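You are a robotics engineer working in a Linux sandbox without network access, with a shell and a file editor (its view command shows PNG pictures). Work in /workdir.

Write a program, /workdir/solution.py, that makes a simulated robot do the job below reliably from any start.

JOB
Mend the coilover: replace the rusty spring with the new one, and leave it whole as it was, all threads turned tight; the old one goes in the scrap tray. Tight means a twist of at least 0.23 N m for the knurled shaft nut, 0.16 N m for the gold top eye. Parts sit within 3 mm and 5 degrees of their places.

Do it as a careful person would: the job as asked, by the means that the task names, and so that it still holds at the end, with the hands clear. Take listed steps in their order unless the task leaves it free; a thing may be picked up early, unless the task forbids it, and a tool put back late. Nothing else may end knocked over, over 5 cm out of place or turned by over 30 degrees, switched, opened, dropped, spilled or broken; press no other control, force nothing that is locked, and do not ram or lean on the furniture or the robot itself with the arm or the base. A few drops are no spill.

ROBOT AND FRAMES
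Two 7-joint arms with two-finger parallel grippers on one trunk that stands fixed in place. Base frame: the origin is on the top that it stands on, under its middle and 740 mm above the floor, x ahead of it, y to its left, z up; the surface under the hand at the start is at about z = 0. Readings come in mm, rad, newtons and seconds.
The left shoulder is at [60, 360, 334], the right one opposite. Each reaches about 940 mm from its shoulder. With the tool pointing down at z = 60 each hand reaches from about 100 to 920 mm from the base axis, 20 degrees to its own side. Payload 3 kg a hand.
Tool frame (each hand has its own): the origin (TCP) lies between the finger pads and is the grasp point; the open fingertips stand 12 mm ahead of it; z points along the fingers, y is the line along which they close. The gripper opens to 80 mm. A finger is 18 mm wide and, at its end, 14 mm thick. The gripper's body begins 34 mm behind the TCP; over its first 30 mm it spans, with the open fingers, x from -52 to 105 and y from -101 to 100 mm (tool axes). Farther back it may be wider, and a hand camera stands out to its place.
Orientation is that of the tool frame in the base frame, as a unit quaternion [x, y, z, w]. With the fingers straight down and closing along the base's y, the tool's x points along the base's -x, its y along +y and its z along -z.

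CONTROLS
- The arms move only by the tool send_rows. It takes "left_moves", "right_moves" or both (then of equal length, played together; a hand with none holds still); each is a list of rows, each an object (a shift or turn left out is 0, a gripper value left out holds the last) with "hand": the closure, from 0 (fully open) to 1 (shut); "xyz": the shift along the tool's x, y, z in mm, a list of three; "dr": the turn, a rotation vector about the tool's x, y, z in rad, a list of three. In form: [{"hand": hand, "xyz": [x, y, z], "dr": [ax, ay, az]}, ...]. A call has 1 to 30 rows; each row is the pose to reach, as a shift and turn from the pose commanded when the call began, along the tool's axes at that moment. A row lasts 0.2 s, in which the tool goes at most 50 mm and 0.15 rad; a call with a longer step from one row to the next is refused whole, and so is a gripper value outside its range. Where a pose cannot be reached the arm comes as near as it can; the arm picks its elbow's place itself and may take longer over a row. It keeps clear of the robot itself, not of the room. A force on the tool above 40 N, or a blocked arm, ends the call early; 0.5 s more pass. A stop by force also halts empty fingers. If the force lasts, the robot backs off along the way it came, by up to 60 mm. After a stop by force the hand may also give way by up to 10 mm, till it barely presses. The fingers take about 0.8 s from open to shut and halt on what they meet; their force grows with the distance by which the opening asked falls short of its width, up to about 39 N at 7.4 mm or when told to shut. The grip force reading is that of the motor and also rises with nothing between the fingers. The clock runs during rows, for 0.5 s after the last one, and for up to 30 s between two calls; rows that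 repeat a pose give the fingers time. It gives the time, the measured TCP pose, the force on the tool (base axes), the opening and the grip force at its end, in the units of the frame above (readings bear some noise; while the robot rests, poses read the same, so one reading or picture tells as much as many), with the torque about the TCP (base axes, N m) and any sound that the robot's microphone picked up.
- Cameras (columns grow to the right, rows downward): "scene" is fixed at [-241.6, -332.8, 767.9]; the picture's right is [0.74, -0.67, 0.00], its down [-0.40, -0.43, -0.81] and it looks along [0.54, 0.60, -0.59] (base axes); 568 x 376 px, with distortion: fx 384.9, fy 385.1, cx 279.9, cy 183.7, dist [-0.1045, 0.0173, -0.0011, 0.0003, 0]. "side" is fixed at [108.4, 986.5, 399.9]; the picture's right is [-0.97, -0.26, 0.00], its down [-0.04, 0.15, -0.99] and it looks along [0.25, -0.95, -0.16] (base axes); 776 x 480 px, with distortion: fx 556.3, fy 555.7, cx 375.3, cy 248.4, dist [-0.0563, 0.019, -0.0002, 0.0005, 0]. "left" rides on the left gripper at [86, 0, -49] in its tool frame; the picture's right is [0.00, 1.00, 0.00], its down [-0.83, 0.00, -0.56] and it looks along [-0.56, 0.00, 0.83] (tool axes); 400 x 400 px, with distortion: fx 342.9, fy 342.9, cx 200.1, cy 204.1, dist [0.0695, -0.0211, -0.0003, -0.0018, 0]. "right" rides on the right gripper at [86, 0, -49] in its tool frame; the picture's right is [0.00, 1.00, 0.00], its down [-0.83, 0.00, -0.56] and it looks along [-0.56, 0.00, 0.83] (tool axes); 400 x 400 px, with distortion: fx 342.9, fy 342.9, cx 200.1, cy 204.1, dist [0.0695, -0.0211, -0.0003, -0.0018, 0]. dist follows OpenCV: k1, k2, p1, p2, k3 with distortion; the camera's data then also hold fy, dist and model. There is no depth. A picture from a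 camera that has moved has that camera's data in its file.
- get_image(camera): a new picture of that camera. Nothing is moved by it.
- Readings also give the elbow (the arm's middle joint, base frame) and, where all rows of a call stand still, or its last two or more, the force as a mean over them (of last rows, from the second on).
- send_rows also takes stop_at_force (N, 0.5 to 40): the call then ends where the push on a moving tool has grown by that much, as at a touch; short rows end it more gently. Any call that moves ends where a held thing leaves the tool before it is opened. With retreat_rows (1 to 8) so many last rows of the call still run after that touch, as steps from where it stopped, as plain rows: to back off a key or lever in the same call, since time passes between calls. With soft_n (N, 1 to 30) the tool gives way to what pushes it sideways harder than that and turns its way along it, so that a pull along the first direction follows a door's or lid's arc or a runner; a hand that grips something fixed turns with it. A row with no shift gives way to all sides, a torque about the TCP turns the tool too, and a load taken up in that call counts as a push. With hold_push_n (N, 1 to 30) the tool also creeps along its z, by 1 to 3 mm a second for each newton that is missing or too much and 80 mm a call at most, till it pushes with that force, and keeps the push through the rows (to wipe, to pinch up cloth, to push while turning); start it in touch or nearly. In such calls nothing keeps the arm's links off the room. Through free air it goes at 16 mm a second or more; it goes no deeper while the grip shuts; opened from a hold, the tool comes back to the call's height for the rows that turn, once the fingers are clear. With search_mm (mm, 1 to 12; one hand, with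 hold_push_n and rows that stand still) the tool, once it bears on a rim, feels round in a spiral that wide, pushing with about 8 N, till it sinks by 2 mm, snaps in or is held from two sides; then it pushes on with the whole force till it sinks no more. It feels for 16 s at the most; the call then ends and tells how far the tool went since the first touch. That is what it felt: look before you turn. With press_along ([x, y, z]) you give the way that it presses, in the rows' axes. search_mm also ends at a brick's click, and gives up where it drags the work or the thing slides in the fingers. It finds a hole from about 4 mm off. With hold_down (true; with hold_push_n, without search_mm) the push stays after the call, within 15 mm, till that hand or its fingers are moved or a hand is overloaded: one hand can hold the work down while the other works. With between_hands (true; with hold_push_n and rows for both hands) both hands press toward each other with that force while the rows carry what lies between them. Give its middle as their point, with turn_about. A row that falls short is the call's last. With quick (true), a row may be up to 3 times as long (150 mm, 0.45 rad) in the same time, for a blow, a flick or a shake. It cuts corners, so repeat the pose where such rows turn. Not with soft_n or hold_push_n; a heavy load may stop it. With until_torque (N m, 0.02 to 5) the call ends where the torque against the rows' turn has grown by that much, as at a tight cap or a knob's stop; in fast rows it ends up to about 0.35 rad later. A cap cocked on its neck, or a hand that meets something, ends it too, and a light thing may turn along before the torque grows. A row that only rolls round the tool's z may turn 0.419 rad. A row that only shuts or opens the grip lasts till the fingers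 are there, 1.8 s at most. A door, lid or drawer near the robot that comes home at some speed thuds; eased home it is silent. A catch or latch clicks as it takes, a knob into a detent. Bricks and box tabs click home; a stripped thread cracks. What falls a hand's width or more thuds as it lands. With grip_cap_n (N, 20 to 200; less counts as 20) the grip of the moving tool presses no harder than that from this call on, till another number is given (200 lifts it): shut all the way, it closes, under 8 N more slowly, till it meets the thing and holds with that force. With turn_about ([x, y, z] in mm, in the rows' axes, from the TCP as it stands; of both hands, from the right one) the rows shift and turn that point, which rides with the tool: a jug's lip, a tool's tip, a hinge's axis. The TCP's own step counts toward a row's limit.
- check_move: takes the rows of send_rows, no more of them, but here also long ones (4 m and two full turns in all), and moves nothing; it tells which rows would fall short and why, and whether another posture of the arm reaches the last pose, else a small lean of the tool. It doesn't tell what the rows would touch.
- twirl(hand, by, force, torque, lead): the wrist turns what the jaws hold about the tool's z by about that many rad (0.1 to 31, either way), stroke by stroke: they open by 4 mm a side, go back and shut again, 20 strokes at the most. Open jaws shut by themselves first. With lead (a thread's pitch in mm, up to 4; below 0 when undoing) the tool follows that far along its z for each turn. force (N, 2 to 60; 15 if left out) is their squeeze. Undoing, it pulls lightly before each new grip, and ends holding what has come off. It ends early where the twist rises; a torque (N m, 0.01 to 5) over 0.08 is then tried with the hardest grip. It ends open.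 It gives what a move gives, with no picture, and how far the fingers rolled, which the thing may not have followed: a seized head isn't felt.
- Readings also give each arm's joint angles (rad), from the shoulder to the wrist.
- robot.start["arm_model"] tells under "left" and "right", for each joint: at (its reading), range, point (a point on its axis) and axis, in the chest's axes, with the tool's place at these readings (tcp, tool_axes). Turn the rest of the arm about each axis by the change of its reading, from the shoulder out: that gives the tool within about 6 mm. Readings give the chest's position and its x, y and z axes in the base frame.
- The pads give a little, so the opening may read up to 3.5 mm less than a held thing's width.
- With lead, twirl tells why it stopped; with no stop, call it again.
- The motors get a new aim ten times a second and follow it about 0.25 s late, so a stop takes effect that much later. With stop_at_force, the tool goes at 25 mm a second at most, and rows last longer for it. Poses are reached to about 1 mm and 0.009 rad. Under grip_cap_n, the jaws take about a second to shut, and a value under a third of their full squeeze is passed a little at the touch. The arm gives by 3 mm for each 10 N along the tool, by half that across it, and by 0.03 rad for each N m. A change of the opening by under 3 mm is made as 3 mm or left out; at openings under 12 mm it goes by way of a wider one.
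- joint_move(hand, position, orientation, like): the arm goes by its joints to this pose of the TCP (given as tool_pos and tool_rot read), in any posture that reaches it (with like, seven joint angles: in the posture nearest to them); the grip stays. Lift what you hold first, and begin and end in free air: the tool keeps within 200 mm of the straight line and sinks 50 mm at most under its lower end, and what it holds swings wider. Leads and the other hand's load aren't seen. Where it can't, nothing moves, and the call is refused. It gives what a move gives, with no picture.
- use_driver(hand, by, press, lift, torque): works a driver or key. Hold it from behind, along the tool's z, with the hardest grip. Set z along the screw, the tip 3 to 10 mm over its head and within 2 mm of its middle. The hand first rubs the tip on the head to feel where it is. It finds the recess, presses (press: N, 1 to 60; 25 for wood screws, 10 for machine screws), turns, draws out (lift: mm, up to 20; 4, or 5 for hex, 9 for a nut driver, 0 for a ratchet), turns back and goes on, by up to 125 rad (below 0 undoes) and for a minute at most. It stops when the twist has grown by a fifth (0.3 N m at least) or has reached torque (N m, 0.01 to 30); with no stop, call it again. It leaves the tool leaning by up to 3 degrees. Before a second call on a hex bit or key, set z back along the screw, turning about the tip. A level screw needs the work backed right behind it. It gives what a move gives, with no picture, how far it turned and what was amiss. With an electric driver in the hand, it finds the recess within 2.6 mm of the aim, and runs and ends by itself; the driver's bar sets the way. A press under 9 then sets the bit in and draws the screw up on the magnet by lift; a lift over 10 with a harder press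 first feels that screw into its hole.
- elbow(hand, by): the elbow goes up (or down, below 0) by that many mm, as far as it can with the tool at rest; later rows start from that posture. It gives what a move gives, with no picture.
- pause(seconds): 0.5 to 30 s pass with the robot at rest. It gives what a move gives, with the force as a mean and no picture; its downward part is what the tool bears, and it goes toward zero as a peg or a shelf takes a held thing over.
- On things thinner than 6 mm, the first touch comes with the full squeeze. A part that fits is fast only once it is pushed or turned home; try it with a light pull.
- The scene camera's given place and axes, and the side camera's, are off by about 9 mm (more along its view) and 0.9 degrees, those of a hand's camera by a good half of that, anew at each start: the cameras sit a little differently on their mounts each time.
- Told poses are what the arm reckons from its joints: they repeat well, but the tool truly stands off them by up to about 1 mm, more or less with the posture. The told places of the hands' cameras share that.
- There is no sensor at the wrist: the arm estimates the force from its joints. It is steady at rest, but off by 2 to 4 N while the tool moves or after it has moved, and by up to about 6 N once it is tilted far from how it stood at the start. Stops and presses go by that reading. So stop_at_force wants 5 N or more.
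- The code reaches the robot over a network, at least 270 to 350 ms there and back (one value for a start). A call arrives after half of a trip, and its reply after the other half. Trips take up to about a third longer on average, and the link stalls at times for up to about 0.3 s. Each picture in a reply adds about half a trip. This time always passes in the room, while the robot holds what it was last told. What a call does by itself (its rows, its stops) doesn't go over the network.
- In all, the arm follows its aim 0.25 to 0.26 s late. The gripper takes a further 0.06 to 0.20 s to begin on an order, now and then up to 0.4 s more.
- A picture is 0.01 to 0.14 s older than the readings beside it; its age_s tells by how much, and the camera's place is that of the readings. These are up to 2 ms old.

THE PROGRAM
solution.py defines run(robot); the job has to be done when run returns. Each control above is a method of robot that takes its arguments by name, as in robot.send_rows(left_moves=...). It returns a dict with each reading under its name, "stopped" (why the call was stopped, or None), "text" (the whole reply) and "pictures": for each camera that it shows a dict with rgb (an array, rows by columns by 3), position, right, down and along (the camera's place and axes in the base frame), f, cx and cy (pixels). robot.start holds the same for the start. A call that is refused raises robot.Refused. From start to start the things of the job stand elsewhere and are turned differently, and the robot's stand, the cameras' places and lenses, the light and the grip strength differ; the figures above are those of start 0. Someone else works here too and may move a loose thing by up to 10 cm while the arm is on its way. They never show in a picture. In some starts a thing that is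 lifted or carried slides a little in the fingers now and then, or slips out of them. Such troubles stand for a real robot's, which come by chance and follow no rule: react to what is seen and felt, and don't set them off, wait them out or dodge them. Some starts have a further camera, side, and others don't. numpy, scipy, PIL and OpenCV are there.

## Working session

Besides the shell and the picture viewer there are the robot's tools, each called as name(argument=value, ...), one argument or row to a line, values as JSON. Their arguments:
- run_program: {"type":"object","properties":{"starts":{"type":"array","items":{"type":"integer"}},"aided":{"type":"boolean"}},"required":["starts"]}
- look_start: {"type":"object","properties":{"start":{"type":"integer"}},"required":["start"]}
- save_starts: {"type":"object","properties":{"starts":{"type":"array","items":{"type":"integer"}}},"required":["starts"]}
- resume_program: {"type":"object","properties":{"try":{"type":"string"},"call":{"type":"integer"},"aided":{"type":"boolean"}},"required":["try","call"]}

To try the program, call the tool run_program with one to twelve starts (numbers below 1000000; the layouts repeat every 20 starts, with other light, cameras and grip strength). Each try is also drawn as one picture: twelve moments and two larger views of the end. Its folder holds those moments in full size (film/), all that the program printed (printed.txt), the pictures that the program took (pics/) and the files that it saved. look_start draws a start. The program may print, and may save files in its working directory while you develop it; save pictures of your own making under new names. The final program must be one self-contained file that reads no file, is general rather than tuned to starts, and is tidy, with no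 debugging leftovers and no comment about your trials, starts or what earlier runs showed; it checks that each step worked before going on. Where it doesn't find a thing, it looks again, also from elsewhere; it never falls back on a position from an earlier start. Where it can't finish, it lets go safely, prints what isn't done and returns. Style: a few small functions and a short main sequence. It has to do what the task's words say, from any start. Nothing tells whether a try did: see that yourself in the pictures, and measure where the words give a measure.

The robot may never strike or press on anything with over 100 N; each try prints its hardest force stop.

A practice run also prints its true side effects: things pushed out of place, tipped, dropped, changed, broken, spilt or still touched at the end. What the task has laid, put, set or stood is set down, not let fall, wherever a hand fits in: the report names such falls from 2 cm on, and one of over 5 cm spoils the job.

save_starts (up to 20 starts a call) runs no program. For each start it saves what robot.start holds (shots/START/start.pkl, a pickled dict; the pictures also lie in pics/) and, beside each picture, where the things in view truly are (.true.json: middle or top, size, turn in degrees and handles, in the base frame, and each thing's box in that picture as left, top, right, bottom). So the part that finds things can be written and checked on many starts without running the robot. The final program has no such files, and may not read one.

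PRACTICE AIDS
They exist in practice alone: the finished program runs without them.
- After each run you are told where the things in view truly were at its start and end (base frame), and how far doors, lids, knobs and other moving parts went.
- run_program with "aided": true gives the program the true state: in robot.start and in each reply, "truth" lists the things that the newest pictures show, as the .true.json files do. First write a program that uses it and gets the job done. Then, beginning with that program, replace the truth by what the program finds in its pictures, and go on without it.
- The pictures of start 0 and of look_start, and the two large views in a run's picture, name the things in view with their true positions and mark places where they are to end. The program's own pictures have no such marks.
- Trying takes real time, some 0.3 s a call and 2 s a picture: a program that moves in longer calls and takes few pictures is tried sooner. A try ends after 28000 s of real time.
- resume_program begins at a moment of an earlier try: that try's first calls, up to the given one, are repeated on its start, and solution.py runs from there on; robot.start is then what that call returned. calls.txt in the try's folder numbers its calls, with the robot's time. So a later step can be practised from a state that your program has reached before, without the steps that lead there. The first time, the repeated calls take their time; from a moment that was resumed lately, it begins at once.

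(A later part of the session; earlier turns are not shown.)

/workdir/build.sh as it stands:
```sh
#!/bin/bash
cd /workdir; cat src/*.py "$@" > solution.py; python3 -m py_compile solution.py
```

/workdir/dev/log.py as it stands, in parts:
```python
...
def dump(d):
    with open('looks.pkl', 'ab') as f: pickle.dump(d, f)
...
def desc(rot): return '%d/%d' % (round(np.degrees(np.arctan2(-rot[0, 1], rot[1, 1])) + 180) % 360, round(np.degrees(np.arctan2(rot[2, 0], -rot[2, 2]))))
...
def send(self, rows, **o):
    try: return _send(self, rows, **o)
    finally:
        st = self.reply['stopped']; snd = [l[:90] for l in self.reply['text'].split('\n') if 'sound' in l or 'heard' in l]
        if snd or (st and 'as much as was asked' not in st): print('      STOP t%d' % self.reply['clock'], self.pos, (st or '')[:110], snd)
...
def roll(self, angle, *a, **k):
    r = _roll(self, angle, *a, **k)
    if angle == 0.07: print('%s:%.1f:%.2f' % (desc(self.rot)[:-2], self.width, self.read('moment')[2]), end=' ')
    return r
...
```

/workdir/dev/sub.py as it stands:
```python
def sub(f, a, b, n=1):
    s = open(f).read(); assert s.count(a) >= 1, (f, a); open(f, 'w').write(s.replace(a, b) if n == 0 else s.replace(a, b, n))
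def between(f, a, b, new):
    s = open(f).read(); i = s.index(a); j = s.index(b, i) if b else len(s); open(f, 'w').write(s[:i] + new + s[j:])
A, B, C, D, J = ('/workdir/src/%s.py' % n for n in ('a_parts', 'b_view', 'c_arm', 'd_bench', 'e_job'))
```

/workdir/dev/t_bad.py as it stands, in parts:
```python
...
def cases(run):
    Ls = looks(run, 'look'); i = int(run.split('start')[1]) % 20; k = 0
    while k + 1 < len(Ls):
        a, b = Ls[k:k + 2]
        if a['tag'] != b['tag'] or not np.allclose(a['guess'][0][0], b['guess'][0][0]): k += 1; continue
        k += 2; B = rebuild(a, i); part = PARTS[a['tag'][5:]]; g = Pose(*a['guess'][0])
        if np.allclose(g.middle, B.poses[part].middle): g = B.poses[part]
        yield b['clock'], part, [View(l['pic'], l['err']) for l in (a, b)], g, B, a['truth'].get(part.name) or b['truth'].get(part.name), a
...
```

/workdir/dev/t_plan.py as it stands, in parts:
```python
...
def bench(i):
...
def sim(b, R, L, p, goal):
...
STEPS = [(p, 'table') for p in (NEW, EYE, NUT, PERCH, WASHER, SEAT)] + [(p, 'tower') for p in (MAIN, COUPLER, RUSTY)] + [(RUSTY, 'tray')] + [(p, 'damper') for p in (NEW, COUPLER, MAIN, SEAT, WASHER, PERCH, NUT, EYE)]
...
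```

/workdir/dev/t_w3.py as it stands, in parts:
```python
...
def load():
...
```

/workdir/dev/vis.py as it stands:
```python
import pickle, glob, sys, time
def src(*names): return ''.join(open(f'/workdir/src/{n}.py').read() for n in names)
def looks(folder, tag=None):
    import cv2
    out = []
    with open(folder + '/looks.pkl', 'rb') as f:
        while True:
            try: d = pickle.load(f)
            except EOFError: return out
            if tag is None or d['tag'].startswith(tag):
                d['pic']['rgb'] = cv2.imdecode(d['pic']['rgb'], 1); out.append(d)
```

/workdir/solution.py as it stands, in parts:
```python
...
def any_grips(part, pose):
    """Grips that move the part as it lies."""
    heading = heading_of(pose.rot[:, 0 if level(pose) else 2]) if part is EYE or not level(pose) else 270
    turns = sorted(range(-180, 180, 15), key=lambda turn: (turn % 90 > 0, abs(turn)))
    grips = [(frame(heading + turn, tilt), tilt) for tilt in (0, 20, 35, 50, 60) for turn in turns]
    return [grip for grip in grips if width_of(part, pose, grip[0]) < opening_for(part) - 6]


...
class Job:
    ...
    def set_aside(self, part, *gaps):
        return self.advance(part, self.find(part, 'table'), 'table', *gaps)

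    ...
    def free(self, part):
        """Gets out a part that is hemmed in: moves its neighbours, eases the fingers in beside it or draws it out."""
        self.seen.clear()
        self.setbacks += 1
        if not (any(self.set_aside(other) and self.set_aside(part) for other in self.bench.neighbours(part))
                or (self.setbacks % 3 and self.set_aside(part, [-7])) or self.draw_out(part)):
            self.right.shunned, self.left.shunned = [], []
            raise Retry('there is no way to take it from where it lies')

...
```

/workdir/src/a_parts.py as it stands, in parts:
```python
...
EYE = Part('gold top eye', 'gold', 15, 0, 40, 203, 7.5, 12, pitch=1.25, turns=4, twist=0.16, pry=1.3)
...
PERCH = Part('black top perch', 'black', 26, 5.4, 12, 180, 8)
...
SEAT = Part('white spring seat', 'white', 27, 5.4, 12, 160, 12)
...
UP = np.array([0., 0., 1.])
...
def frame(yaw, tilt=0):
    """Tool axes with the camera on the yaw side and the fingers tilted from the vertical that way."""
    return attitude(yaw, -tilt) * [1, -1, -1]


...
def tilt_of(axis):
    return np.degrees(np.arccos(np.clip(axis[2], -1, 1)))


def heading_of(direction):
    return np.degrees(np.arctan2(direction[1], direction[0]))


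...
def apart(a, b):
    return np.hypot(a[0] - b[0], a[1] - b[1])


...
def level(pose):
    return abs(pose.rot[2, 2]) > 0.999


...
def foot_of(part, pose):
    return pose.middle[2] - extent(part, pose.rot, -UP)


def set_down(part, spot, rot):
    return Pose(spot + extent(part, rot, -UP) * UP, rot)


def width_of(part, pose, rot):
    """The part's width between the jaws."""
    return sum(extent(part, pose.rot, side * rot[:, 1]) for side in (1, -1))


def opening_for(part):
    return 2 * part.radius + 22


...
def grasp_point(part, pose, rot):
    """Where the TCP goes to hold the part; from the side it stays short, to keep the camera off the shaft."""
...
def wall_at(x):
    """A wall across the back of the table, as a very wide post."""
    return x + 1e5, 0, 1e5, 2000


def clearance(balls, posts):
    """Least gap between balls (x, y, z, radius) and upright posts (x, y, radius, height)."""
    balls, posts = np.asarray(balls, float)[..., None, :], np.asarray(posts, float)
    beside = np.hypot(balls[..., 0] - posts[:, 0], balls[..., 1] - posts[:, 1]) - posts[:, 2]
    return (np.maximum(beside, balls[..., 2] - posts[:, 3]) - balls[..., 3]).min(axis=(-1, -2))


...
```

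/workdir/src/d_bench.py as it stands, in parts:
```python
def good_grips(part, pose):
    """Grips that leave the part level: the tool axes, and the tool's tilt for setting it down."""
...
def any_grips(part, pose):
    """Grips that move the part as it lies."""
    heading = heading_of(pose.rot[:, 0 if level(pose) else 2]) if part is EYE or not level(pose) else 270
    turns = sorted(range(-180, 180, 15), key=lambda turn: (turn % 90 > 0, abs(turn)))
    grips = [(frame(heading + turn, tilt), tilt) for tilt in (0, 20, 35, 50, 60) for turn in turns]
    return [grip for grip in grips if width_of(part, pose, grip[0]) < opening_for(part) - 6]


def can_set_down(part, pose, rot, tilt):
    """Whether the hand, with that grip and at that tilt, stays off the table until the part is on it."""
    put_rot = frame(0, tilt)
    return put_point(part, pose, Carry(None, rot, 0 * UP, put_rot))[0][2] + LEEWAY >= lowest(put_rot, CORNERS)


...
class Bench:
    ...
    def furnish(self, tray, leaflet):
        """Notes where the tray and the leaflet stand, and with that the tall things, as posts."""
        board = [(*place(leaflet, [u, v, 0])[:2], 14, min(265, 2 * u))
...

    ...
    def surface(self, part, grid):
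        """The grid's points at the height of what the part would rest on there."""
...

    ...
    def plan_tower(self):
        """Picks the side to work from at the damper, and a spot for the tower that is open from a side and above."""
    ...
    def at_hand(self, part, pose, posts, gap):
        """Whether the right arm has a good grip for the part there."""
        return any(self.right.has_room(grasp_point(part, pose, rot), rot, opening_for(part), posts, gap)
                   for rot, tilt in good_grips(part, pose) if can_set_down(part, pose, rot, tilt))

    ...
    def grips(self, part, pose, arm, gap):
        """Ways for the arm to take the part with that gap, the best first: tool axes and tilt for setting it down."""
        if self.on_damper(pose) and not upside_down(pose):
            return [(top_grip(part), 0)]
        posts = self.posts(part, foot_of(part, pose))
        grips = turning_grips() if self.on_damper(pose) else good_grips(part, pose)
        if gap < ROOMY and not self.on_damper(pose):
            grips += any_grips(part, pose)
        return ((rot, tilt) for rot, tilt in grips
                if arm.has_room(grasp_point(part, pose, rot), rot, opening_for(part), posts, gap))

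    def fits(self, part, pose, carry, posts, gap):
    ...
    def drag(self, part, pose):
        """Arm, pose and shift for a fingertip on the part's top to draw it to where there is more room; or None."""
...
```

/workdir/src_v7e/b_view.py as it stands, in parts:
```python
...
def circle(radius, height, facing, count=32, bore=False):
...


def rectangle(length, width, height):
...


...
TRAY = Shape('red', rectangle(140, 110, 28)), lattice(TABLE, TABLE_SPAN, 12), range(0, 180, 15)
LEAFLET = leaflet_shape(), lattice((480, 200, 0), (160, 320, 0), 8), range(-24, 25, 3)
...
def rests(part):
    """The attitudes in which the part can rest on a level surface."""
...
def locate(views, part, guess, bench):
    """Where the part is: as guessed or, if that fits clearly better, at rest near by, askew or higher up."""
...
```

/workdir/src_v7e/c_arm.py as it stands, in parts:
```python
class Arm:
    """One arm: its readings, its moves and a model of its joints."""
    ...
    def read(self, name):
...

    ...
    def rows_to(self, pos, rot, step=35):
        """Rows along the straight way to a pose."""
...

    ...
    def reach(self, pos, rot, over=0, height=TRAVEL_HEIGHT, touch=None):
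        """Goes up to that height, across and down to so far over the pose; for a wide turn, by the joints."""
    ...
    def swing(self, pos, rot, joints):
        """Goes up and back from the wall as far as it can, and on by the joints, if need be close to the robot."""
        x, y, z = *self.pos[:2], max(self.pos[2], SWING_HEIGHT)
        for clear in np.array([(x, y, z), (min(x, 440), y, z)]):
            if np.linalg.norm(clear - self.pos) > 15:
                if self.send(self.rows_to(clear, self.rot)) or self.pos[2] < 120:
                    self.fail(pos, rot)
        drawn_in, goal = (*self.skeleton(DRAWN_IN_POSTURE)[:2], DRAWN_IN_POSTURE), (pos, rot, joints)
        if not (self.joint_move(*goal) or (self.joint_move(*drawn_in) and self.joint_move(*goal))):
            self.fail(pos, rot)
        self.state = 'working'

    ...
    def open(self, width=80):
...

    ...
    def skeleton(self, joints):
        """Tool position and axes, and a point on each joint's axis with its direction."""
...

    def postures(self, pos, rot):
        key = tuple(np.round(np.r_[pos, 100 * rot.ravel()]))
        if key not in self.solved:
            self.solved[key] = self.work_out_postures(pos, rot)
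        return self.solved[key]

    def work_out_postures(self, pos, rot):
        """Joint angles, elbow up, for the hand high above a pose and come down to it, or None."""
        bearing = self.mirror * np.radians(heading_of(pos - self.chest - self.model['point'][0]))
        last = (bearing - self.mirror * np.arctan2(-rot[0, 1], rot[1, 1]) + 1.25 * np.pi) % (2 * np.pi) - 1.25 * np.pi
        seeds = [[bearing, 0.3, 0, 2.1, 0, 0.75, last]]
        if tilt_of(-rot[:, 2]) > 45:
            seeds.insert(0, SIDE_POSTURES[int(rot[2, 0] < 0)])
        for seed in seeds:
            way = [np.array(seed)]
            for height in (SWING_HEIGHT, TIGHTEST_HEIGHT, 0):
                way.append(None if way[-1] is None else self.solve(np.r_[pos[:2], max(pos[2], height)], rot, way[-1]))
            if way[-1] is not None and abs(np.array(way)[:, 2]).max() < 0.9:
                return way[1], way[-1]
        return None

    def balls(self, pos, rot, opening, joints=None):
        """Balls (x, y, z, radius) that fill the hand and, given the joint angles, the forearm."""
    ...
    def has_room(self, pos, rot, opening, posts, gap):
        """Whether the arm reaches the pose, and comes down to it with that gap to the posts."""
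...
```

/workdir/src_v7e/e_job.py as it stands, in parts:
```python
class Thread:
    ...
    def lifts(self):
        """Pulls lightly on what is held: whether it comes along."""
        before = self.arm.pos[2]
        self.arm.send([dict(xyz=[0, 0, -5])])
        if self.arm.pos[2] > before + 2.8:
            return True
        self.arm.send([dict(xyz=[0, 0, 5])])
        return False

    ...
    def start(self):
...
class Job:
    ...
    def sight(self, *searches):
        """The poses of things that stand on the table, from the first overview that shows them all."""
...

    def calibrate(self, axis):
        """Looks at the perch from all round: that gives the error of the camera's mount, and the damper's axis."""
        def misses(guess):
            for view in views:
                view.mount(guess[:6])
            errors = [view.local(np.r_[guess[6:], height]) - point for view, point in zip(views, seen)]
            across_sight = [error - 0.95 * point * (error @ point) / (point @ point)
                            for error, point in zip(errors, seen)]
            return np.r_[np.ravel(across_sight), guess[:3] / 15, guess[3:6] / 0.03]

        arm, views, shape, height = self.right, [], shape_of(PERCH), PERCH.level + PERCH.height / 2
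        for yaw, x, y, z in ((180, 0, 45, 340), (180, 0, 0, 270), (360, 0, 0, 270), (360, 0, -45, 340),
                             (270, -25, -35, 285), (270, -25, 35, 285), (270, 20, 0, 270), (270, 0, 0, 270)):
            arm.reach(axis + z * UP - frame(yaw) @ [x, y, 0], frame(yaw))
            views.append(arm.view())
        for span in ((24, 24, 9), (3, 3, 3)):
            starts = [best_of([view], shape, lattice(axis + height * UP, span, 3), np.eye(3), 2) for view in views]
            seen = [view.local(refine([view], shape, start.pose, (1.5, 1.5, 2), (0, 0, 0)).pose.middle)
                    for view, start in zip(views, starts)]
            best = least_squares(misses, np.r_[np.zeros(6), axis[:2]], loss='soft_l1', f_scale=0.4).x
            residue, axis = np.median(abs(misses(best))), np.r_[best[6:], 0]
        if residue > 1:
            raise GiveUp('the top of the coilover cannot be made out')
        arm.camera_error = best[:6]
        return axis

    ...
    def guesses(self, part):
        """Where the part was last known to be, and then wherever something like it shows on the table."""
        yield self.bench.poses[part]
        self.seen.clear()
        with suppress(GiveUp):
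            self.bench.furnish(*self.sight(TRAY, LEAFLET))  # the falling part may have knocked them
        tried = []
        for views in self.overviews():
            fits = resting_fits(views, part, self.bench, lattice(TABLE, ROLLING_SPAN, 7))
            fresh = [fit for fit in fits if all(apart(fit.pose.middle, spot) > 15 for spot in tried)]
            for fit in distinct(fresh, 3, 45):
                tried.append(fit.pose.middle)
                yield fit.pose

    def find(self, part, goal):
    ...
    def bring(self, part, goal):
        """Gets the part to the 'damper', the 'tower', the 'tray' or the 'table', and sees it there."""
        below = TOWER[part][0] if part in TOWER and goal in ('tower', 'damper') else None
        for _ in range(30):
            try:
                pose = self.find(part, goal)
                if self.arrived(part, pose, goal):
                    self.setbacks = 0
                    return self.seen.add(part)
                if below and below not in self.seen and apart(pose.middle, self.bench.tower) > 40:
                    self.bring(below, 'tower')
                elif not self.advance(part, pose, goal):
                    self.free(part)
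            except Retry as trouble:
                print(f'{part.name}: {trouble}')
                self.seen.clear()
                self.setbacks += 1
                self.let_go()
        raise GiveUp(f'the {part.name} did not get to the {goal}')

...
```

```bash
cd /workdir/dev; cat t_plan.py | head -40; cat > s_dev.py <<'E'
from t_plan import *
import re,glob
B,R,L=bench(0); print(R.model['range'].round(2).T)
num=lambda s:np.array([float(x) for x in re.findall(r'-?\d+\.?\d*',s)])
rows=[]
for f in glob.glob('../runs/04[3-9]*/log.txt')+glob.glob('../runs/05[01345]*/log.txt'):
    for l in open(f):
        m=re.match(r'   (pick|put)  t\d+ ([rl])(\d+)/(-?\d+) \[(.*?)\].* dev (\d+) (\d+)',l)
        if m and int(m[7])>0:
            a=R if m[2]=='r' else L; q=a.postures(num(m[5]),frame(int(m[3]),int(m[4])))
            if q: rows.append((int(m[7]),int(m[6]),m[2],m[3],m[4],num(m[5]).round(),q[0].round(1),q[1].round(1),f[8:20]))
rows.sort(key=lambda r:-r[0]); print(len(rows),[sum(r[0]>t for r in rows) for t in (30,60,100,150)])
for r in rows[:22]: print(*r)
pickle.dump(rows,open('dev_rows.pkl','wb'))
E
OMP_NUM_THREADS=1 python3 s_dev.py | sed 's/  */ /g'
```

```text
from tv import *
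np.set_printoptions(precision=0)
class Rb: pass
START = pickle.load(open('/workdir/shots/0/start.pkl', 'rb'))
def make(ax, tray, tyaw, leaf, lyaw, new):
    r = Rb(); r.start = START; h = attitude(lyaw + 90)
    R, L = Arm(r, 'right'), Arm(r, 'left'); b = Bench(R, L, np.r_[ax, 0], Pose(np.r_[tray, 0], attitude(tyaw)), Pose(np.r_[leaf, 0] - 86 * h[:, 0], h), ax[0] + 432)
    b.poses[NEW] = Pose(np.r_[new, 13], np.eye(3))
    return b, R, L
LEAF = {0: ([600, 330], -90), 1: ([510, 125], -80), 6: ([570, 300], -90), 9: ([544, 363], -83), 18: ([642, 110], -99)}
def bench(i):
    if i >= 20:
        g = np.random.default_rng(i); ax = np.array([g.choice([218, 268, 318, 368], p=[.1, .25, .25, .4]), g.choice([-30, 20, 70, 120, 170, 220], p=[.1, .15, .35, .2, .12, .08])], float)
        while True:
            a, d = np.radians(g.uniform(70, 200)), g.choice([g.uniform(92, 180), g.uniform(92, 310)]); new = ax + d * np.array([np.cos(a), np.sin(a)])
            leaf, ly = ax + (g.uniform(165, 290), g.uniform(55, 295)), g.uniform(-104, -76); tray = ax + (g.uniform(-60, 200), g.uniform(-360, -184))
            out = make(ax, tray, g.uniform(-125, -50), leaf, ly, new); b = out[0]
            if 620 < leaf[0] + 96 + 210 * abs(np.cos(np.radians(ly))) and clearance([(*new, 0, 26)], b.posts(NEW)) > 12 and apart(tray, (60, -360)) > 215 and tray[1] > -300 and new[0] > 60: return out
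    T = layout(i); lf = T.get('leaflet') or dict(centre=LEAF[i][0], yaw=LEAF[i][1])
    return make(np.array(T['gold top eye']['centre'][:2]), T['scrap']['top'][:2], T['scrap']['yaw'], lf['centre'][:2], lf['yaw'], T['new spring']['centre'][:2])
def desc(rot): return '%d/%d' % (round(np.degrees(np.arctan2(-rot[0, 1], rot[1, 1])) + 180) % 360, round(np.degrees(np.arctan2(rot[2, 0], -rot[2, 2]))))
def sim(b, R, L, p, goal):
    out = ''
    for k in range(6):
        pose = b.poses[p]; po = b.posts(p)
        if {'table': lambda: level(pose) and b.is_free(p, pose.middle, po, -8), 'tower': lambda: b.on_tower(p, pose), 'tray': lambda: b.in_tray(p, pose), 'damper': lambda: b.on_damper(pose) and upright(pose)}[goal](): return out
        c = b.plan(p, pose, goal)
        if not c: raise GiveUp('none for %s %s' % (p.name, goal))
        pos, end = put_point(p, pose, c)
        b.poses[p] = set_down(p, c.spot, levelled(p, end.rot, 60)); out += f' {c.arm.side[0]}{desc(c.rot)}>{desc(c.put_rot)}'
    return out + ' LOOP'
STEPS = [(p, 'table') for p in (NEW, EYE, NUT, PERCH, WASHER, SEAT)] + [(p, 'tower') for p in (MAIN, COUPLER, RUSTY)] + [(RUSTY, 'tray')] + [(p, 'damper') for p in (NEW, COUPLER, MAIN, SEAT, WASHER, PERCH, NUT, EYE)]
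def work(i):
    t = time.time(); b, R, L = bench(i)
    try:
        b.plan_tower(); out = [sim(b, R, L, p, g) for p, g in STEPS]
        return f'{i} {b.axis[:2]} {desc(b.damper_side)[:-3]} tower {b.tower[:2]} {desc(b.tower_side)[:-3]} | {out[0]} | {out[9]} | {out[10].rsplit(" ", 1)[0]} | carries {"".join(out).count(">")} %.0fs' % (time.time() - t)
    except GiveUp as e: return f'{i} {b.axis[:2]} {e}'
if __name__ == '__main__':
    from multiprocessing import Pool
[[-3. -2. -3. 1. -3. -1. -4.]
 [ 3. 2. 3. 3. 3. 3. 2.]]
3148 [286, 54, 6, 4]
222 63 r 105 0 [219. -80. 13.] [ 2. -1. -0. 3. -0. 1. -4.] [ 1. 0. -0. 3. -0. -0. -4.] 054_start429
191 21 l 240 35 [200. -21. 20.] [ 1. -1. -0. 3. 1. 1. 2.] [ 2. 0. -0. 3. 2. 1. 0.] 051_start367
178 63 r 101 0 [240. -96. 13.] [ 0. -1. 0. 3. 0. 1. 2.] [ 1. 0. 0. 3. 0. -0. 2.] 051_start370
160 76 r 75 0 [ 301. -140. 18.] [ 1. -1. -0. 3. -0. 1. -4.] [ 1. 0. -0. 3. -0. -0. -4.] 046_start334
113 60 r 75 0 [ 352. -217. 23.] [-0. -1. 0. 3. 0. 1. 2.] [ 0. 0. 0. 3. 0. -0. 2.] 043_start269
104 41 r 270 0 [221. 99. 72.] [ 1. -0. 0. 2. 0. 1. -0.] [ 1. 0. -0. 2. -0. 0. -0.] 053_start417
97 100 r 10 20 [ 481. -171. 30.] [ 0. -0. -0. 3. -0. 1. -3.] [ 1. 1. -1. 3. -1. -0. -2.] 046_start321
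92 74 r 300 0 [201. -39. 14.] [ 1. -1. 0. 3. 0. 1. -1.] [ 1. 0. -0. 3. -0. -0. -1.] 054_start420
89 38 r 345 0 [353. 103. 13.] [ 1. -0. 0. 2. 0. 1. -2.] [ 1. 1. -0. 2. -0. 0. -2.] 054_start423
84 28 r 286 0 [219. 219. 74.] [ 1. 0. -0. 2. 0. 1. -0.] [ 1. 1. -0. 2. -0. 1. -0.] 051_start367
76 33 r 345 0 [355. 102. 14.] [ 1. -0. 0. 2. 0. 1. -2.] [ 1. 1. -0. 2. -0. 0. -2.] 054_start423
74 32 r 270 0 [180. 159. 27.] [ 1. -0. -0. 2. 0. 1. -0.] [ 1. 0. -0. 2. -0. 0. -0.] 043_start274
74 67 r 315 0 [208. -35. 13.] [ 1. -1. 0. 3. 0. 1. -1.] [ 1. 0. -0. 3. -0. 0. -1.] 054_start420
73 27 r 0 0 [281. 200. 13.] [ 1. 0. 0. 2. 0. 1. -2.] [ 1. 1. -0. 2. -0. 0. -2.] 054_start431
72 32 r 285 0 [219. 140. 27.] [ 1. -0. 0. 2. 0. 1. -1.] [ 1. 0. -0. 2. -0. 0. -1.] 054_start429
72 32 r 314 0 [260. 140. 14.] [ 1. -0. 0. 2. 0. 1. -1.] [ 1. 1. -0. 2. -0. 0. -1.] 053_start413
71 27 r 270 0 [180. 160. 72.] [ 1. -0. -0. 2. 0. 1. -0.] [ 1. 0. -0. 2. -0. 0. -0.] 044_start286
71 32 r 285 0 [221. 141. 27.] [ 1. -0. 0. 2. 0. 1. -1.] [ 1. 0. -0. 2. -0. 0. -1.] 051_start369
70 30 r 270 0 [220. 161. 28.] [ 1. -0. -0. 2. 0. 1. -0.] [ 1. 1. -0. 2. -0. 0. -0.] 048_start349
70 28 r 270 0 [219. 120. 72.] [ 1. -0. 0. 2. 0. 1. -0.] [ 1. 0. -0. 2. -0. 0. -0.] 044_start285
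70 1 r 75 75 [ 559. -384. 76.] [ 0. -0. -1. 2. 1. 2. 1.] [ 0. 1. -1. 2. 2. 2. 0.] 051_start354
69 28 r 270 0 [201. 140. 72.] [ 1. -0. -0. 2. 0. 1. -0.] [ 1. 0. -0. 2. -0. 0. -0.] 046_start333
```

```bash
cd /workdir/dev; python3 - <<'E'
import pickle,numpy as np
from t_plan import *
np.set_printoptions(precision=2,suppress=True,linewidth=150)
B,R,L=bench(0); print(R.model['range'].T); print(L.model['range'].T)
rows=pickle.load(open('dev_rows.pkl','rb'))
lo,hi=R.model['range'][6]
m=np.array([min(min(r[6][6],r[7][6])-lo,hi-max(r[6][6],r[7][6])) for r in rows]); d=np.array([r[0] for r in rows])
for a,b in ((0,.15),(.15,.25),(.25,.35),(.35,.5),(.5,.7),(.7,1),(1,4)):
    k=(m>=a)&(m<b); print(a,b,k.sum(),np.percentile(d[k],[50,90,100]) if k.any() else '')
for r,x in list(zip(rows,m))[:7]: print(r[0],r[2],r[3],r[4],r[5],r[6],r[7],round(x,2))
E
```

```text
[[-2.86 -1.73 -2.86  0.6  -2.86 -0.58 -3.65]
 [ 2.86  1.73  2.86  3.04  2.86  3.12  2.08]]
[[-2.86 -1.73 -2.86  0.6  -2.86 -0.58 -3.65]
 [ 2.86  1.73  2.86  3.04  2.86  3.12  2.08]]
0 0.15 26 [ 16.  136.5 222. ]
0.15 0.25 24 [ 7.5 27.2 35. ]
0.25 0.35 29 [ 9. 26. 51.]
0.35 0.5 26 [  6.  20. 191.]
0.5 0.7 34 [ 4. 11. 16.]
0.7 1 79 [ 6. 14. 97.]
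1 4 2930 [  6.  29. 104.]
222 r 105 0 [219. -80.  13.] [ 1.6 -0.9 -0.5  2.7 -0.4  1.3 -3.6] [ 1.   0.3 -0.1  2.9 -0.5 -0.1 -3.6] 0.05
191 l 240 35 [200. -21.  20.] [ 1.1 -0.6 -0.1  2.7  0.7  0.8  1.7] [ 1.5  0.4 -0.3  2.6  1.9  0.6  0.4] 0.38
178 r 101 0 [240. -96.  13.] [ 0.4 -0.9  0.5  2.7  0.4  1.3  2. ] [ 1.   0.3  0.1  2.9  0.5 -0.1  2. ] 0.08
160 r 75 0 [ 301. -140.   18.] [ 1.  -0.8 -0.2  2.7 -0.2  1.2 -3.6] [ 0.7  0.3 -0.   2.9 -0.2 -0.  -3.6] 0.05
113 r 75 0 [ 352. -217.   23.] [-0.  -0.8  0.4  2.7  0.3  1.3  2. ] [ 0.5  0.3  0.   2.9  0.4 -0.   2. ] 0.08
104 r 270 0 [221.  99.  72.] [ 1.2 -0.2  0.   2.2  0.   1.1 -0.3] [ 1.2  0.3 -0.   2.4 -0.   0.4 -0.3] 2.38
97 r 10 20 [ 481. -171.   30.] [ 0.4 -0.4 -0.   2.6 -0.1  0.7 -2.8] [ 1.   0.6 -0.7  2.6 -0.8 -0.3 -2.1] 0.85
```

```bash
cd /workdir; awk '$2>1054 && $2<1068' runs/054_start429/calls.txt; cat > dev/stuck.py <<'E'

def run(robot):
    robot.start['arm_model'] = robot.start.get('arm_model') or pickle.load(open('/workdir/shots/9/start.pkl', 'rb'))['arm_model']
    a = Arm(robot, 'right'); np.set_printoptions(precision=2)
    def show(t): print(t, a.pos.round(), desc(a.rot), a.joints, a.read('elbow').round(), (a.reply.get('stopped') or '')[:80], file=_out)
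    show('start')
    print(robot.check_move(right_moves=a.rows_to(a.pos + 200 * UP, a.rot))['text'][:500], file=_out)
    a.reply = robot.elbow(hand='right', by=200); show('elbow')
    a.send(a.rows_to(a.pos + 200 * UP, a.rot)); show('rise')
E
./build.sh dev/log.py dev/stuck.py
```

```text
527 1055.4 s send_rows
528 1056.7 s send_rows
529 1060.9 s send_rows
530 1062.1 s send_rows
531 1063.7 s send_rows
532 1065.3 s send_rows
533 1066.5 s send_rows
534 1067.5 s send_rows
```

resume_program(
  try="runs/054_start429",
  call=531,
  aided=true,
)

```text
start 429: the program ran to its end; ended at 1067 s after 3 calls; force stops 0; side effects: none; picture: runs/055_start429/film.png
truly, at the start (base frame, mm): new spring middle [228.0, 49.0, 13.0], turned -161.0 degrees; red spring coupler middle [318.0, 70.0, 80.0], turned -90.0 degrees; yellow main spring middle [318.0, 70.0, 124.0], turned -90.0 degrees; white spring seat middle [318.0, 70.0, 166.0], turned -90.0 degrees; bronze thrust washer middle [318.0, 70.0, 176.0], turned -90.0 degrees; black top perch middle [318.0, 70.0, 186.0], turned -90.0 degrees; knurled shaft nut middle [318.0, 70.0, 197.0], turned -90.0 degrees; gold top eye middle [318.0, 70.0, 223.0], turned -90.0 degrees; rusty spring middle [318.0, 70.0, 63.0], turned -90.0 degrees; scrap top [349.0, -222.0, 4.0], turned -51.0 degrees; leaflet middle [544.0, 363.0, 133.0], turned -83.0 degrees
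truly, at the end (base frame, mm): new spring middle [228.0, 49.0, 13.0], turned -161.0 degrees; red spring coupler middle [318.0, 70.0, 80.0], turned -90.0 degrees; yellow main spring middle [318.0, 70.0, 124.0], turned -90.0 degrees; white spring seat middle [318.0, 70.0, 166.0], turned -90.0 degrees; bronze thrust washer middle [318.0, 70.0, 176.0], turned -90.0 degrees; black top perch middle [318.0, 70.0, 186.0], turned -90.0 degrees; knurled shaft nut middle [219.0, -79.0, 5.0], turned 89.0 degrees; gold top eye middle [233.0, 144.0, 20.0], turned -91.0 degrees; rusty spring middle [318.0, 70.0, 63.0], turned -90.0 degrees; scrap top [349.0, -222.0, 4.0], turned -51.0 degrees; scrap tray middle [349.0, -222.0, 14.0], turned -51.0 degrees
start [219. -80.  13.] 105/0 [ 2.67 -0.89 -2.05  2.73 -1.67  0.77 -2.85] [ 333. -418.  503.] 
right hand would fall short: row 2, 3, 4, 5, 6 (row 2: the arm would meet the robot's body; short by 4.0 mm and 0.0 rad; another posture of the arm reaches the last pose)
elbow [218. -80.  13.] 105/0 [ 2.85 -0.68 -2.18  2.72 -1.59  0.54 -2.83] [ 305. -362.  550.] 
rise [219. -80.  71.] 105/0 [ 2.51 -0.62 -1.8   2.82 -1.34  0.62 -3.02] [ 269. -412.  580.]
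```

```bash
cd /workdir; cat >> dev/stuck.py <<'E'
    for k in range(3):
        a.roll(0.5); show('roll')
        a.send(a.rows_to(np.r_[a.pos[:2], 360], a.rot)); show('rise')
E
sed -i '/check_move\|robot.elbow/d' dev/stuck.py; ./build.sh dev/log.py dev/stuck.py
```

```text
(no output)
```

resume_program(
  try="runs/054_start429",
  call=531,
  aided=true,
)

```text
start 429: the program ran to its end; ended at 1072 s after 7 calls; force stops 0; side effects: none; picture: runs/056_start429/film.png
truly, at the start (base frame, mm): new spring middle [228.0, 49.0, 13.0], turned -161.0 degrees; red spring coupler middle [318.0, 70.0, 80.0], turned -90.0 degrees; yellow main spring middle [318.0, 70.0, 124.0], turned -90.0 degrees; white spring seat middle [318.0, 70.0, 166.0], turned -90.0 degrees; bronze thrust washer middle [318.0, 70.0, 176.0], turned -90.0 degrees; black top perch middle [318.0, 70.0, 186.0], turned -90.0 degrees; knurled shaft nut middle [318.0, 70.0, 197.0], turned -90.0 degrees; gold top eye middle [318.0, 70.0, 223.0], turned -90.0 degrees; rusty spring middle [318.0, 70.0, 63.0], turned -90.0 degrees; scrap top [349.0, -222.0, 4.0], turned -51.0 degrees; leaflet middle [544.0, 363.0, 133.0], turned -83.0 degrees
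truly, at the end (base frame, mm): new spring middle [228.0, 49.0, 13.0], turned -161.0 degrees; red spring coupler middle [318.0, 70.0, 80.0], turned -90.0 degrees; yellow main spring middle [318.0, 70.0, 124.0], turned -90.0 degrees; white spring seat middle [318.0, 70.0, 166.0], turned -90.0 degrees; bronze thrust washer middle [318.0, 70.0, 176.0], turned -90.0 degrees; black top perch middle [318.0, 70.0, 186.0], turned -90.0 degrees; knurled shaft nut middle [219.0, -79.0, 5.0], turned 89.0 degrees; gold top eye middle [233.0, 144.0, 20.0], turned -91.0 degrees; rusty spring middle [318.0, 70.0, 63.0], turned -90.0 degrees; scrap tray middle [349.0, -222.0, 14.0], turned -51.0 degrees
start [219. -80.  13.] 105/0 [ 2.67 -0.89 -2.05  2.73 -1.67  0.77 -2.85] [ 333. -418.  503.] 
rise [218. -80.  76.] 105/0 [ 2.44 -0.79 -1.75  2.82 -1.42  0.78 -2.99] [ 291. -448.  547.] 
roll [218. -80.  76.] 76/0 [ 2.46 -0.74 -1.76  2.82 -1.39  0.74 -2.5 ] [ 286. -440.  556.] 
rise [218. -80.  76.] 76/0 [ 2.46 -0.74 -1.76  2.82 -1.39  0.74 -2.5 ] [ 286. -440.  556.] 
roll [218. -80.  75.] 47/0 [ 2.44 -0.78 -1.75  2.82 -1.42  0.78 -1.99] [ 291. -447.  548.] 
rise [218. -80.  75.] 48/0 [ 2.44 -0.78 -1.75  2.82 -1.42  0.78 -1.99] [ 291. -447.  548.] 
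roll [218. -80.  76.] 19/0 [ 2.43 -0.81 -1.75  2.82 -1.44  0.81 -1.48] [ 294. -454.  542.] 
rise [219. -80.  77.] 19/0 [ 2.43 -0.81 -1.74  2.82 -1.43  0.81 -1.49] [ 293. -455.  542.]
```

```bash
cd /workdir; python3 - <<'E'
exec(open('dev/sub.py').read())
sub(J, "if self.arm.pos[2] > before + 2.8:", "if self.arm.pos[2] > before + 1.2:")
sub(C, "or self.pos[2] < 120:", "or self.pos[2] < 60:")
sub(C, """            if way[-1] is not None and abs(np.array(way)[:, 2]).max() < 0.9:
                return way[1], way[-1]
""", """            if way[-1] is not None and all(map(self.relaxed, way[1:])):
                return way[1], way[-1]
""")
sub(C, """    def postures(self, pos, rot):""", '''    def relaxed(self, joints):
        """Whether the elbow is up and the hand can roll both ways; if not, the arm swings into itself."""
        least, most = self.model['range'][6]
        return abs(joints[2]) < 0.9 and least + 0.15 < joints[6] < most - 0.15

    def postures(self, pos, rot):''')
s=open('dev/stuck.py').read(); s=s[:s.index("    for k in range(3)")]
s+='''    a.fixtures = [wall_at(740), (318, 70, 6, 208)]
    for pos, rot in (((218.7, -58.9, 200), frame(270, 20)), ((250, 39, 200), frame(180))):
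        q = a.postures(np.array(pos), rot)[0]
        print([a.skeleton(j)[0].round() for j in np.linspace(a.joints, q, 7)], file=_out)
        try: a.reach(np.array(pos), rot); show('reach'); break
        except Retry as e: show(str(e))
'''
open('dev/stuck.py','w').write(s)
E
./build.sh dev/log.py dev/stuck.py
```

```text
(no output)
```

resume_program(
  try="runs/054_start429",
  call=531,
  aided=true,
)

```text
start 429: the program ran to its end; ended at 1074 s after 5 calls; force stops 0; side effects: none; picture: runs/057_start429/film.png
truly, at the start (base frame, mm): new spring middle [228.0, 49.0, 13.0], turned -161.0 degrees; red spring coupler middle [318.0, 70.0, 80.0], turned -90.0 degrees; yellow main spring middle [318.0, 70.0, 124.0], turned -90.0 degrees; white spring seat middle [318.0, 70.0, 166.0], turned -90.0 degrees; bronze thrust washer middle [318.0, 70.0, 176.0], turned -90.0 degrees; black top perch middle [318.0, 70.0, 186.0], turned -90.0 degrees; knurled shaft nut middle [318.0, 70.0, 197.0], turned -90.0 degrees; gold top eye middle [318.0, 70.0, 223.0], turned -90.0 degrees; rusty spring middle [318.0, 70.0, 63.0], turned -90.0 degrees; scrap top [349.0, -222.0, 4.0], turned -51.0 degrees; leaflet middle [544.0, 363.0, 133.0], turned -83.0 degrees
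truly, at the end (base frame, mm): new spring middle [228.0, 49.0, 13.0], turned -161.0 degrees; red spring coupler middle [318.0, 70.0, 80.0], turned -90.0 degrees; yellow main spring middle [318.0, 70.0, 124.0], turned -90.0 degrees; white spring seat middle [318.0, 70.0, 166.0], turned -90.0 degrees; bronze thrust washer middle [318.0, 70.0, 176.0], turned -90.0 degrees; black top perch middle [318.0, 70.0, 186.0], turned -90.0 degrees; knurled shaft nut middle [219.0, -79.0, 5.0], turned 89.0 degrees; gold top eye middle [233.0, 144.0, 20.0], turned -91.0 degrees; rusty spring middle [318.0, 70.0, 63.0], turned -90.0 degrees; scrap tray middle [349.0, -222.0, 14.0], turned -51.0 degrees
start [219. -80.  13.] 105/0 [ 2.67 -0.89 -2.05  2.73 -1.67  0.77 -2.85] [ 333. -418.  503.] 
rise [218. -80.  76.] 105/0 [ 2.44 -0.79 -1.75  2.82 -1.42  0.78 -2.99] [ 291. -448.  547.] 
[array([218., -80.,  76.]), array([283., -72., 140.]), array([320., -76., 209.]), array([328., -82., 271.]), array([310., -82., 319.]), array([271., -74., 348.]), array([219., -59., 360.])]
reach [218. -60. 200.] 270/20 [ 1.1  -0.23  0.05  2.66 -0.15  1.04 -0.33] [  60. -350.  660.]
```

```bash
cd /workdir; cat dev/t_drop.py; head -12 dev/tv.py; nproc
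```

```text
from t_plan import *
import copy
rng = np.random.default_rng(int(sys.argv[1])); N = 0; bad = 0
for i in [int(a) for a in sys.argv[2:]]:
    b, R, L = bench(i); b.plan_tower()
    for p, g in STEPS:
        if rng.random() < 0.35:
            saved = dict(b.poses); src = b.poses[p].middle
            rs = rests(p); rot = rs[rng.integers(len(rs))] if rng.random() < (0.7 if p.height > 20 else 0) else rs[rng.integers(1 + (p in (PERCH, SEAT)))]
            while True:
                c = (src if rng.random() < .5 else b.axis) + np.r_[rng.normal(size=2) * 70, 0]; spot = b.surface(p, c[None])[0]
                po = b.posts(p); pose = set_down(p, spot, rot)
                if spot[2] < 10 and clearance([(*spot[:2], 9, p.radius * 0.9 if level(pose) else np.hypot(p.radius, p.height / 2) * .75)], po[po[:, 3] > 10]) > -p.radius * 0.0 and clearance([(*spot[:2], 0, p.radius)], po[po[:, 3] > 10]) > 0: break
            b.poses[p] = pose; t = time.time(); N += 1
            try: o = sim(b, R, L, p, g)
            except GiveUp as e: o = ' GIVEUP'
            bad += 'LOOP' in o or 'GIVE' in o
            print(i, p.name.split()[-1][:5], p.colour, g, pose.middle - b.axis, 'tilt %d' % tilt_of(rot[:, 2]), o, '%.0fs' % (time.time() - t), flush=True)
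            b.poses = saved
        sim(b, R, L, p, g)
print(N, 'bad', bad)
from vis import *
import json, warnings
warnings.simplefilter('ignore')
exec(src('a_parts', 'b_view', 'c_arm', 'd_bench', 'e_job'))
np.set_printoptions(precision=1, suppress=True, linewidth=220)
PARTS = {p.name: p for p in (EYE, NUT, PERCH, WASHER, SEAT, MAIN, COUPLER, RUSTY, NEW)}
def layout(i):
    T = {}
    for f in glob.glob(f'/workdir/shots/{i}/pics/*.true.json'):
        for t in json.load(open(f))['things']: T.setdefault(t['name'], t)
    return T
def draw(v, items, k=1.0, half=None):
2
```

```bash
cd /workdir; python3 - <<'E'
exec(open('dev/sub.py').read())
sub(D, """        return ((rot, tilt) for rot, tilt in grips
                if arm.has_room(grasp_point(part, pose, rot), rot, opening_for(part), posts, gap))
""", """        return ((rot, tilt) for rot, tilt in grips if arm.can_grip(part, pose, rot, posts, gap))
""")
open(C,'a').write('''
    def can_grip(self, part, pose, rot, posts, gap):
        """Whether the open hand has that gap round the part, and nothing else comes between the jaws."""
        pos = grasp_point(part, pose, rot)
        return (self.has_room(pos, rot, opening_for(part), posts, gap)
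                and self.has_room(pos, rot, width_of(part, pose, rot), posts, min(gap, -2)))
''')
sub(D, """        return any(self.right.has_room(grasp_point(part, pose, rot), rot, opening_for(part), posts, gap)
""", """        return any(self.right.can_grip(part, pose, rot, posts, gap)
""")
sub(J, """        with suppress(GiveUp):
            self.bench.furnish(*self.sight(TRAY, LEAFLET))  # the falling part may have knocked them
""", """        self.resurvey()
""")
sub(J, """    def calibrate(self, axis):""", '''    def resurvey(self):
        """Looks for the tray and the leaflet again: a falling part or the hand may have knocked them."""
        with suppress(GiveUp):
            self.bench.furnish(*self.sight(TRAY, LEAFLET))

    def calibrate(self, axis):''')
sub(J, """            try:
                pose = self.find(part, goal)
""", """            try:
                if self.setbacks > 1:
                    self.resurvey()
                pose = self.find(part, goal)
""")
E
cat > dev/t_grip.py <<'E'
from t_plan import *
import t_plan, tv, collections
from multiprocessing import Pool
G = tv.__dict__
def extra(part, pose, tilts):
    heading = heading_of(pose.rot[:, 0 if level(pose) else 2]) if part is EYE or not level(pose) else 270
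    gs = [(frame(heading + turn, tilt), tilt) for tilt in tilts for turn in range(-180, 180, 15)]
    return [g for g in gs if width_of(part, pose, g[0]) < opening_for(part) - 6]
def job(i):
    rng = np.random.default_rng(i); b, R, L = bench(i); out = []
    try: b.plan_tower()
    except GiveUp: return []
    for p, g in STEPS:
        for _ in range(2):
            saved = dict(b.poses); src = b.poses[p].middle; rs = rests(p)
            rot = rs[rng.integers(len(rs))] if p.height > 20 else rs[rng.integers(1 + (p in (PERCH, SEAT)))]
            po = b.posts(p)
            while True:
                c = (src if rng.random() < .5 else b.axis) + np.r_[rng.normal(size=2) * 80, 0]; spot = b.surface(p, c[None])[0]; pose = set_down(p, spot, rot)
                if spot[2] < 10 and clearance([(*spot[:2], 0, (p.radius if level(pose) else np.hypot(p.radius, p.height / 2) * .75) - 4)], po[po[:, 3] > 10]) > 0: break
            posts = b.posts(p, foot_of(p, pose)); base = good_grips(p, pose) + any_grips(p, pose)
            ok = lambda gs, f: any(f(a, r) for a in (R, L) for r, t in gs if can_set_down(p, pose, r, t))
            old = lambda a, r: a.has_room(grasp_point(p, pose, r), r, opening_for(p), posts, 1); new = lambda a, r: a.can_grip(p, pose, r, posts, 1)
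            o = ok(base, old); n = o and ok(base, new); e1 = n or ok(extra(p, pose, (-15,)), new); e2 = e1 or ok(extra(p, pose, (-28,)), new); e3 = e2 or ok(extra(p, pose, (10, 28, 42, 70)), new)
            out.append((p.name.split()[-1] + p.colour, bool(apart(pose.middle, b.tray.middle) < 110), o, n, e1, e2, e3))
        try: sim(b, R, L, p, g)
        except GiveUp: break
    return out
if __name__ == '__main__':
    rows = sum(Pool(2).map(job, range(20)), [])
    for key in sorted({r[0] for r in rows}) + [True, False]:
        a = np.array([r[2:] for r in rows if key in r[:2] and (isinstance(key, str) or r[1] is key)]); print(key, len(a), (~a).sum(0))
E
cd dev; time OMP_NUM_THREADS=1 python3 t_grip.py
```

```text
couplerred 80 [20 20 17 17 14]
eyegold 80 [17 17 17 17 15]
nutgrey 80 [19 19 16 16 15]
perchblack 80 [15 15 14 14 13]
seatwhite 80 [12 12 10 10 10]
springblue 80 [7 7 6 6 5]
springgold 80 [27 27 26 26 25]
springrust 80 [13 13 12 11 11]
washerbronze 80 [18 18 18 18 15]
True 20 [2 2 2 2 1]
False 700 [146 146 134 133 122]
real	1m43.397s
user	3m20.326s
sys	0m0.111s
```

```bash
cd /workdir/dev; python3 - <<'E'
s=open('t_grip.py').read()
s=s.replace("out.append((p.name","if not n: open('nogrip.txt','a').write('%d %s %d %d %d %d %d %d %d\\n' % (i, p.colour, *(pose.middle-b.axis)[:2], ((pose.middle-b.leaflet.middle)@b.leaflet.rot)[0], tilt_of(rot[:,2]), e1, e3, b.drag(p,pose) is not None))\n            out.append((p.name")
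open('t_grip.py','w').write(s)
E
rm -f nogrip.txt; OMP_NUM_THREADS=1 python3 t_grip.py >/dev/null; python3 - <<'E'
import numpy as np,cv2
R=[l.split() for l in open('/workdir/dev/nogrip.txt')]
im=np.full((600,600,3),255,np.uint8); P=lambda x,y:(int(300-y),int(330-x))
cv2.circle(im,P(0,0),28,(0,0,0),1); cv2.rectangle(im,P(45,60),P(-45,-60),(0,120,0),1)
for r in R:
    x,y,lf,t,e1,e3,d=map(int,r[2:]); c=(0,170,0) if e3 else (255,120,0) if d else (0,0,255)
    cv2.circle(im,P(x,y),4,c,-1 if lf>-40 else 1)
cv2.imwrite('/workdir/m.png',im); a=np.array([list(map(int,r[2:])) for r in R]); print(len(a),'near leaflet',(a[:,2]>-40).sum(),'drag',a[:,6].sum())
E
```

```text
148 near leaflet 35 drag 53
```

View /workdir/m.png

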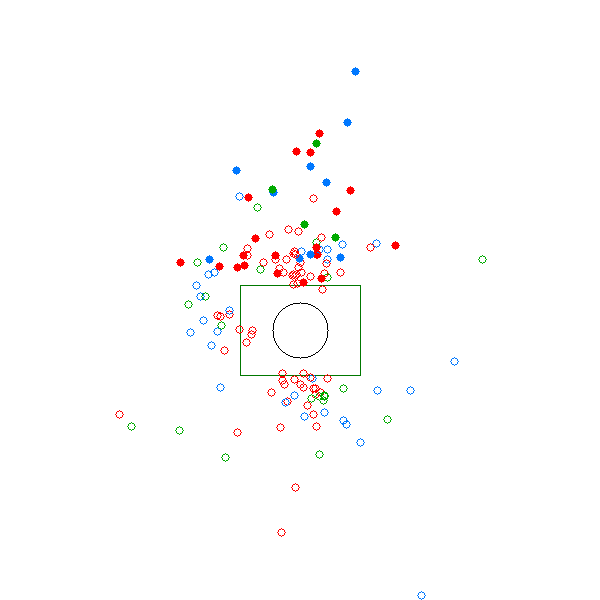

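```bash
cd /workdir; python3 - <<'E'
import glob,re,collections,numpy as np
num=lambda s:np.array([float(x) for x in re.findall(r'-?\d+\.?\d*',s)])
C=collections.Counter(); n=0
for f in sorted(sum([glob.glob('runs/%s_*/log.txt'%r) for r in '040 041 043 044 053 054'.split()],[])):
    L=open(f).read().split('\n'); sv=[l for l in L if l.startswith('survey')]
    if not sv: continue
    ax=num(sv[0].split('[')[1])[:2]; n+=1
    for i,l in enumerate(L):
        m=re.match(r'([a-z ]+): (it slipped|it has come off)|(retry) it slipped',l)
        if not m: continue
        nxt=[j for j in range(i,len(L)) if L[j].startswith('  plan')]
        if not nxt: C['lost']+=1; print(f[5:17],m[1],'no plan after'); continue
        j=nxt[0]; lk=[x for x in L[i:j] if x.startswith('look')]
        if not lk: continue
        p=num(lk[-1].split('[')[1])[:3]; name=L[j].split()[1]; none='None' in L[j]; d=p[:2]-ax
        C[name,'none' if none else 'ok']+=1; C['near',bool(np.hypot(*d)<95 and p[2]<45),'none' if none else 'ok']+=1
        if none: print(f[5:17],name,d.round(),p[2],lk[-1].split('tilt')[1][:4],L[-2][:50])
print(n,sorted(C.items(),key=str))
E
```

```text
040_start232 yellow main spring no plan after
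041_start235 main [259. -46.] 25.7  90  Not done: the yellow main spring did not get to th
041_start235 main [263. -60.] 25.7  90  Not done: the yellow main spring did not get to th
043_start266 eye [124. -48.] 9.8  99  The coilover is mended.
053_start402 eye [152.   2.] 20.0  0 e The coilover is mended.
053_start416 new [-111.  -15.] 13.0  0 e The coilover is mended.
054_start431 eye [ 218. -128.] 13.4  81  done
054_start431 None no plan after
62 [('lost', 2), (('eye', 'none'), 3), (('eye', 'ok'), 8), (('main', 'none'), 2), (('main', 'ok'), 9), (('near', False, 'none'), 6), (('near', False, 'ok'), 37), (('new', 'none'), 1), (('new', 'ok'), 2), (('nut', 'ok'), 4), (('perch', 'ok'), 5), (('rusty', 'ok'), 3), (('seat', 'ok'), 1), (('washer', 'ok'), 5)]
```

```bash
cd /workdir/dev; cat > t_case.py <<'E'
from t_bad import *
for run, name, clock in (('043_start266', 'gold top eye', None), ('053_start402', 'gold top eye', 1577), ('053_start416', 'new spring', None), ('054_start431', 'gold top eye', None)):
    txt = open(f'../runs/{run}/log.txt').read().split('\n'); k = [i for i, l in enumerate(txt) if l.startswith('  plan') and 'None' in l][0]
    t = float(txt[k - 1].split()[2][1:])
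    for c, part, W, g, B, tr, a in cases(run):
        if abs(c - t) < 1.5:
            pose = locate(W, part, g, B).pose; posts = B.posts(part, foot_of(part, pose)); res = []
            heading = heading_of(pose.rot[:, 0 if level(pose) else 2]) if part is EYE or not level(pose) else 270
            for arm in (B.right, B.left):
                for tilt in (-35, -25, -15, -8, 0, 10, 20, 28, 35, 42, 50, 60, 70):
                    for turn in range(-180, 180, 15):
                        rot = frame(heading + turn, tilt); pos = grasp_point(part, pose, rot)
                        if width_of(part, pose, rot) < opening_for(part) - 6 and can_set_down(part, pose, rot, tilt) and arm.has_room(pos, rot, opening_for(part), posts, -3):
                            res.append((round(clearance(arm.balls(pos, rot, opening_for(part), arm.postures(pos, rot)[1]), posts)), arm.side[0] + desc(rot), turn))
            print(run, part.name, pose.middle - B.axis, round(tilt_of(pose.rot[:, 2])), sorted(res, reverse=True)[:9])
E
OMP_NUM_THREADS=1 python3 t_case.py
```

```text
Traceback (most recent call last):
  File "/workdir/dev/t_case.py", line 5, in <module>
    for c, part, W, g, B, tr, a in cases(run):
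                                   ~~~~~^^^^^
  File "/workdir/dev/t_bad.py", line 10, in cases
    Ls = looks(run, 'look'); i = int(run.split('start')[1]) % 20; k = 0
  File "/workdir/dev/vis.py", line 6, in looks
    with open(folder + '/looks.pkl', 'rb') as f:
         ~~~~^^^^^^^^^^^^^^^^^^^^^^^^^^^^^
FileNotFoundError: [Errno 2] No such file or directory: '043_start266/looks.pkl'
```

```bash
cd /workdir/dev; sed -i "s#in cases(run):#in cases('../runs/' + run):#" t_case.py; OMP_NUM_THREADS=1 python3 t_case.py
```

```text
043_start266 gold top eye [125.1 -49.6   9.8] 99 [(-2, 'r212/-25', 120), (-3, 'r182/-8', 90)]
053_start402 gold top eye [151.6   1.4  20. ] 0 [(0, 'r32/28', 30), (-1, 'r197/-25', -165), (-1, 'l332/28', -30), (-2, 'l167/-25', 165), (-3, 'l152/-25', 150)]
053_start416 new spring [-111.2  -16.4   13. ] 0 [(1, 'r45/-25', 135)]
054_start431 gold top eye [ 218.1 -126.6   13.4] 81 []
```

```bash
cd /workdir; python3 - <<'E'
exec(open('dev/sub.py').read())
sub(D, "for tilt in (0, 20, 35, 50, 60) for turn in turns]", "for tilt in (0, 20, 30, -25, 40, 50, 60) for turn in turns]")
sub(J, "self.set_aside(part, [-7]))", "self.set_aside(part, (-2, -7)))")
E
./build.sh; awk 'length>120' solution.py; cd dev; OMP_NUM_THREADS=1 python3 t_plan.py 0 20 2>&1 | cut -c1-140 | awk '{print $1,$(NF-1),$NF}' | tr '\n' ';'; OMP_NUM_THREADS=1 python3 t_plan.py 20 70 2>&1 | grep -v "carries 1[89]" | cut -c1-140
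```

```text
0 18 12s;1 18 12s;2 18 14s;3 19 14s;4 18 1s;5 18 2s;6 18 2s;7 18 5s;8 18 12s;9 18 5s;10 18 7s;11 18 2s;12 18 7s;13 18 11s;14 18 27s;15 18 10s;16 18 11s;17 18 1s;18 18 1s;19 18 3s;34 [218. 170.] none for new spring damper
59 [318. 170.] the springs cannot be reached from the side
65 [218.  70.] none for new spring damper
68 [318. 170.] the springs cannot be reached from the side
```

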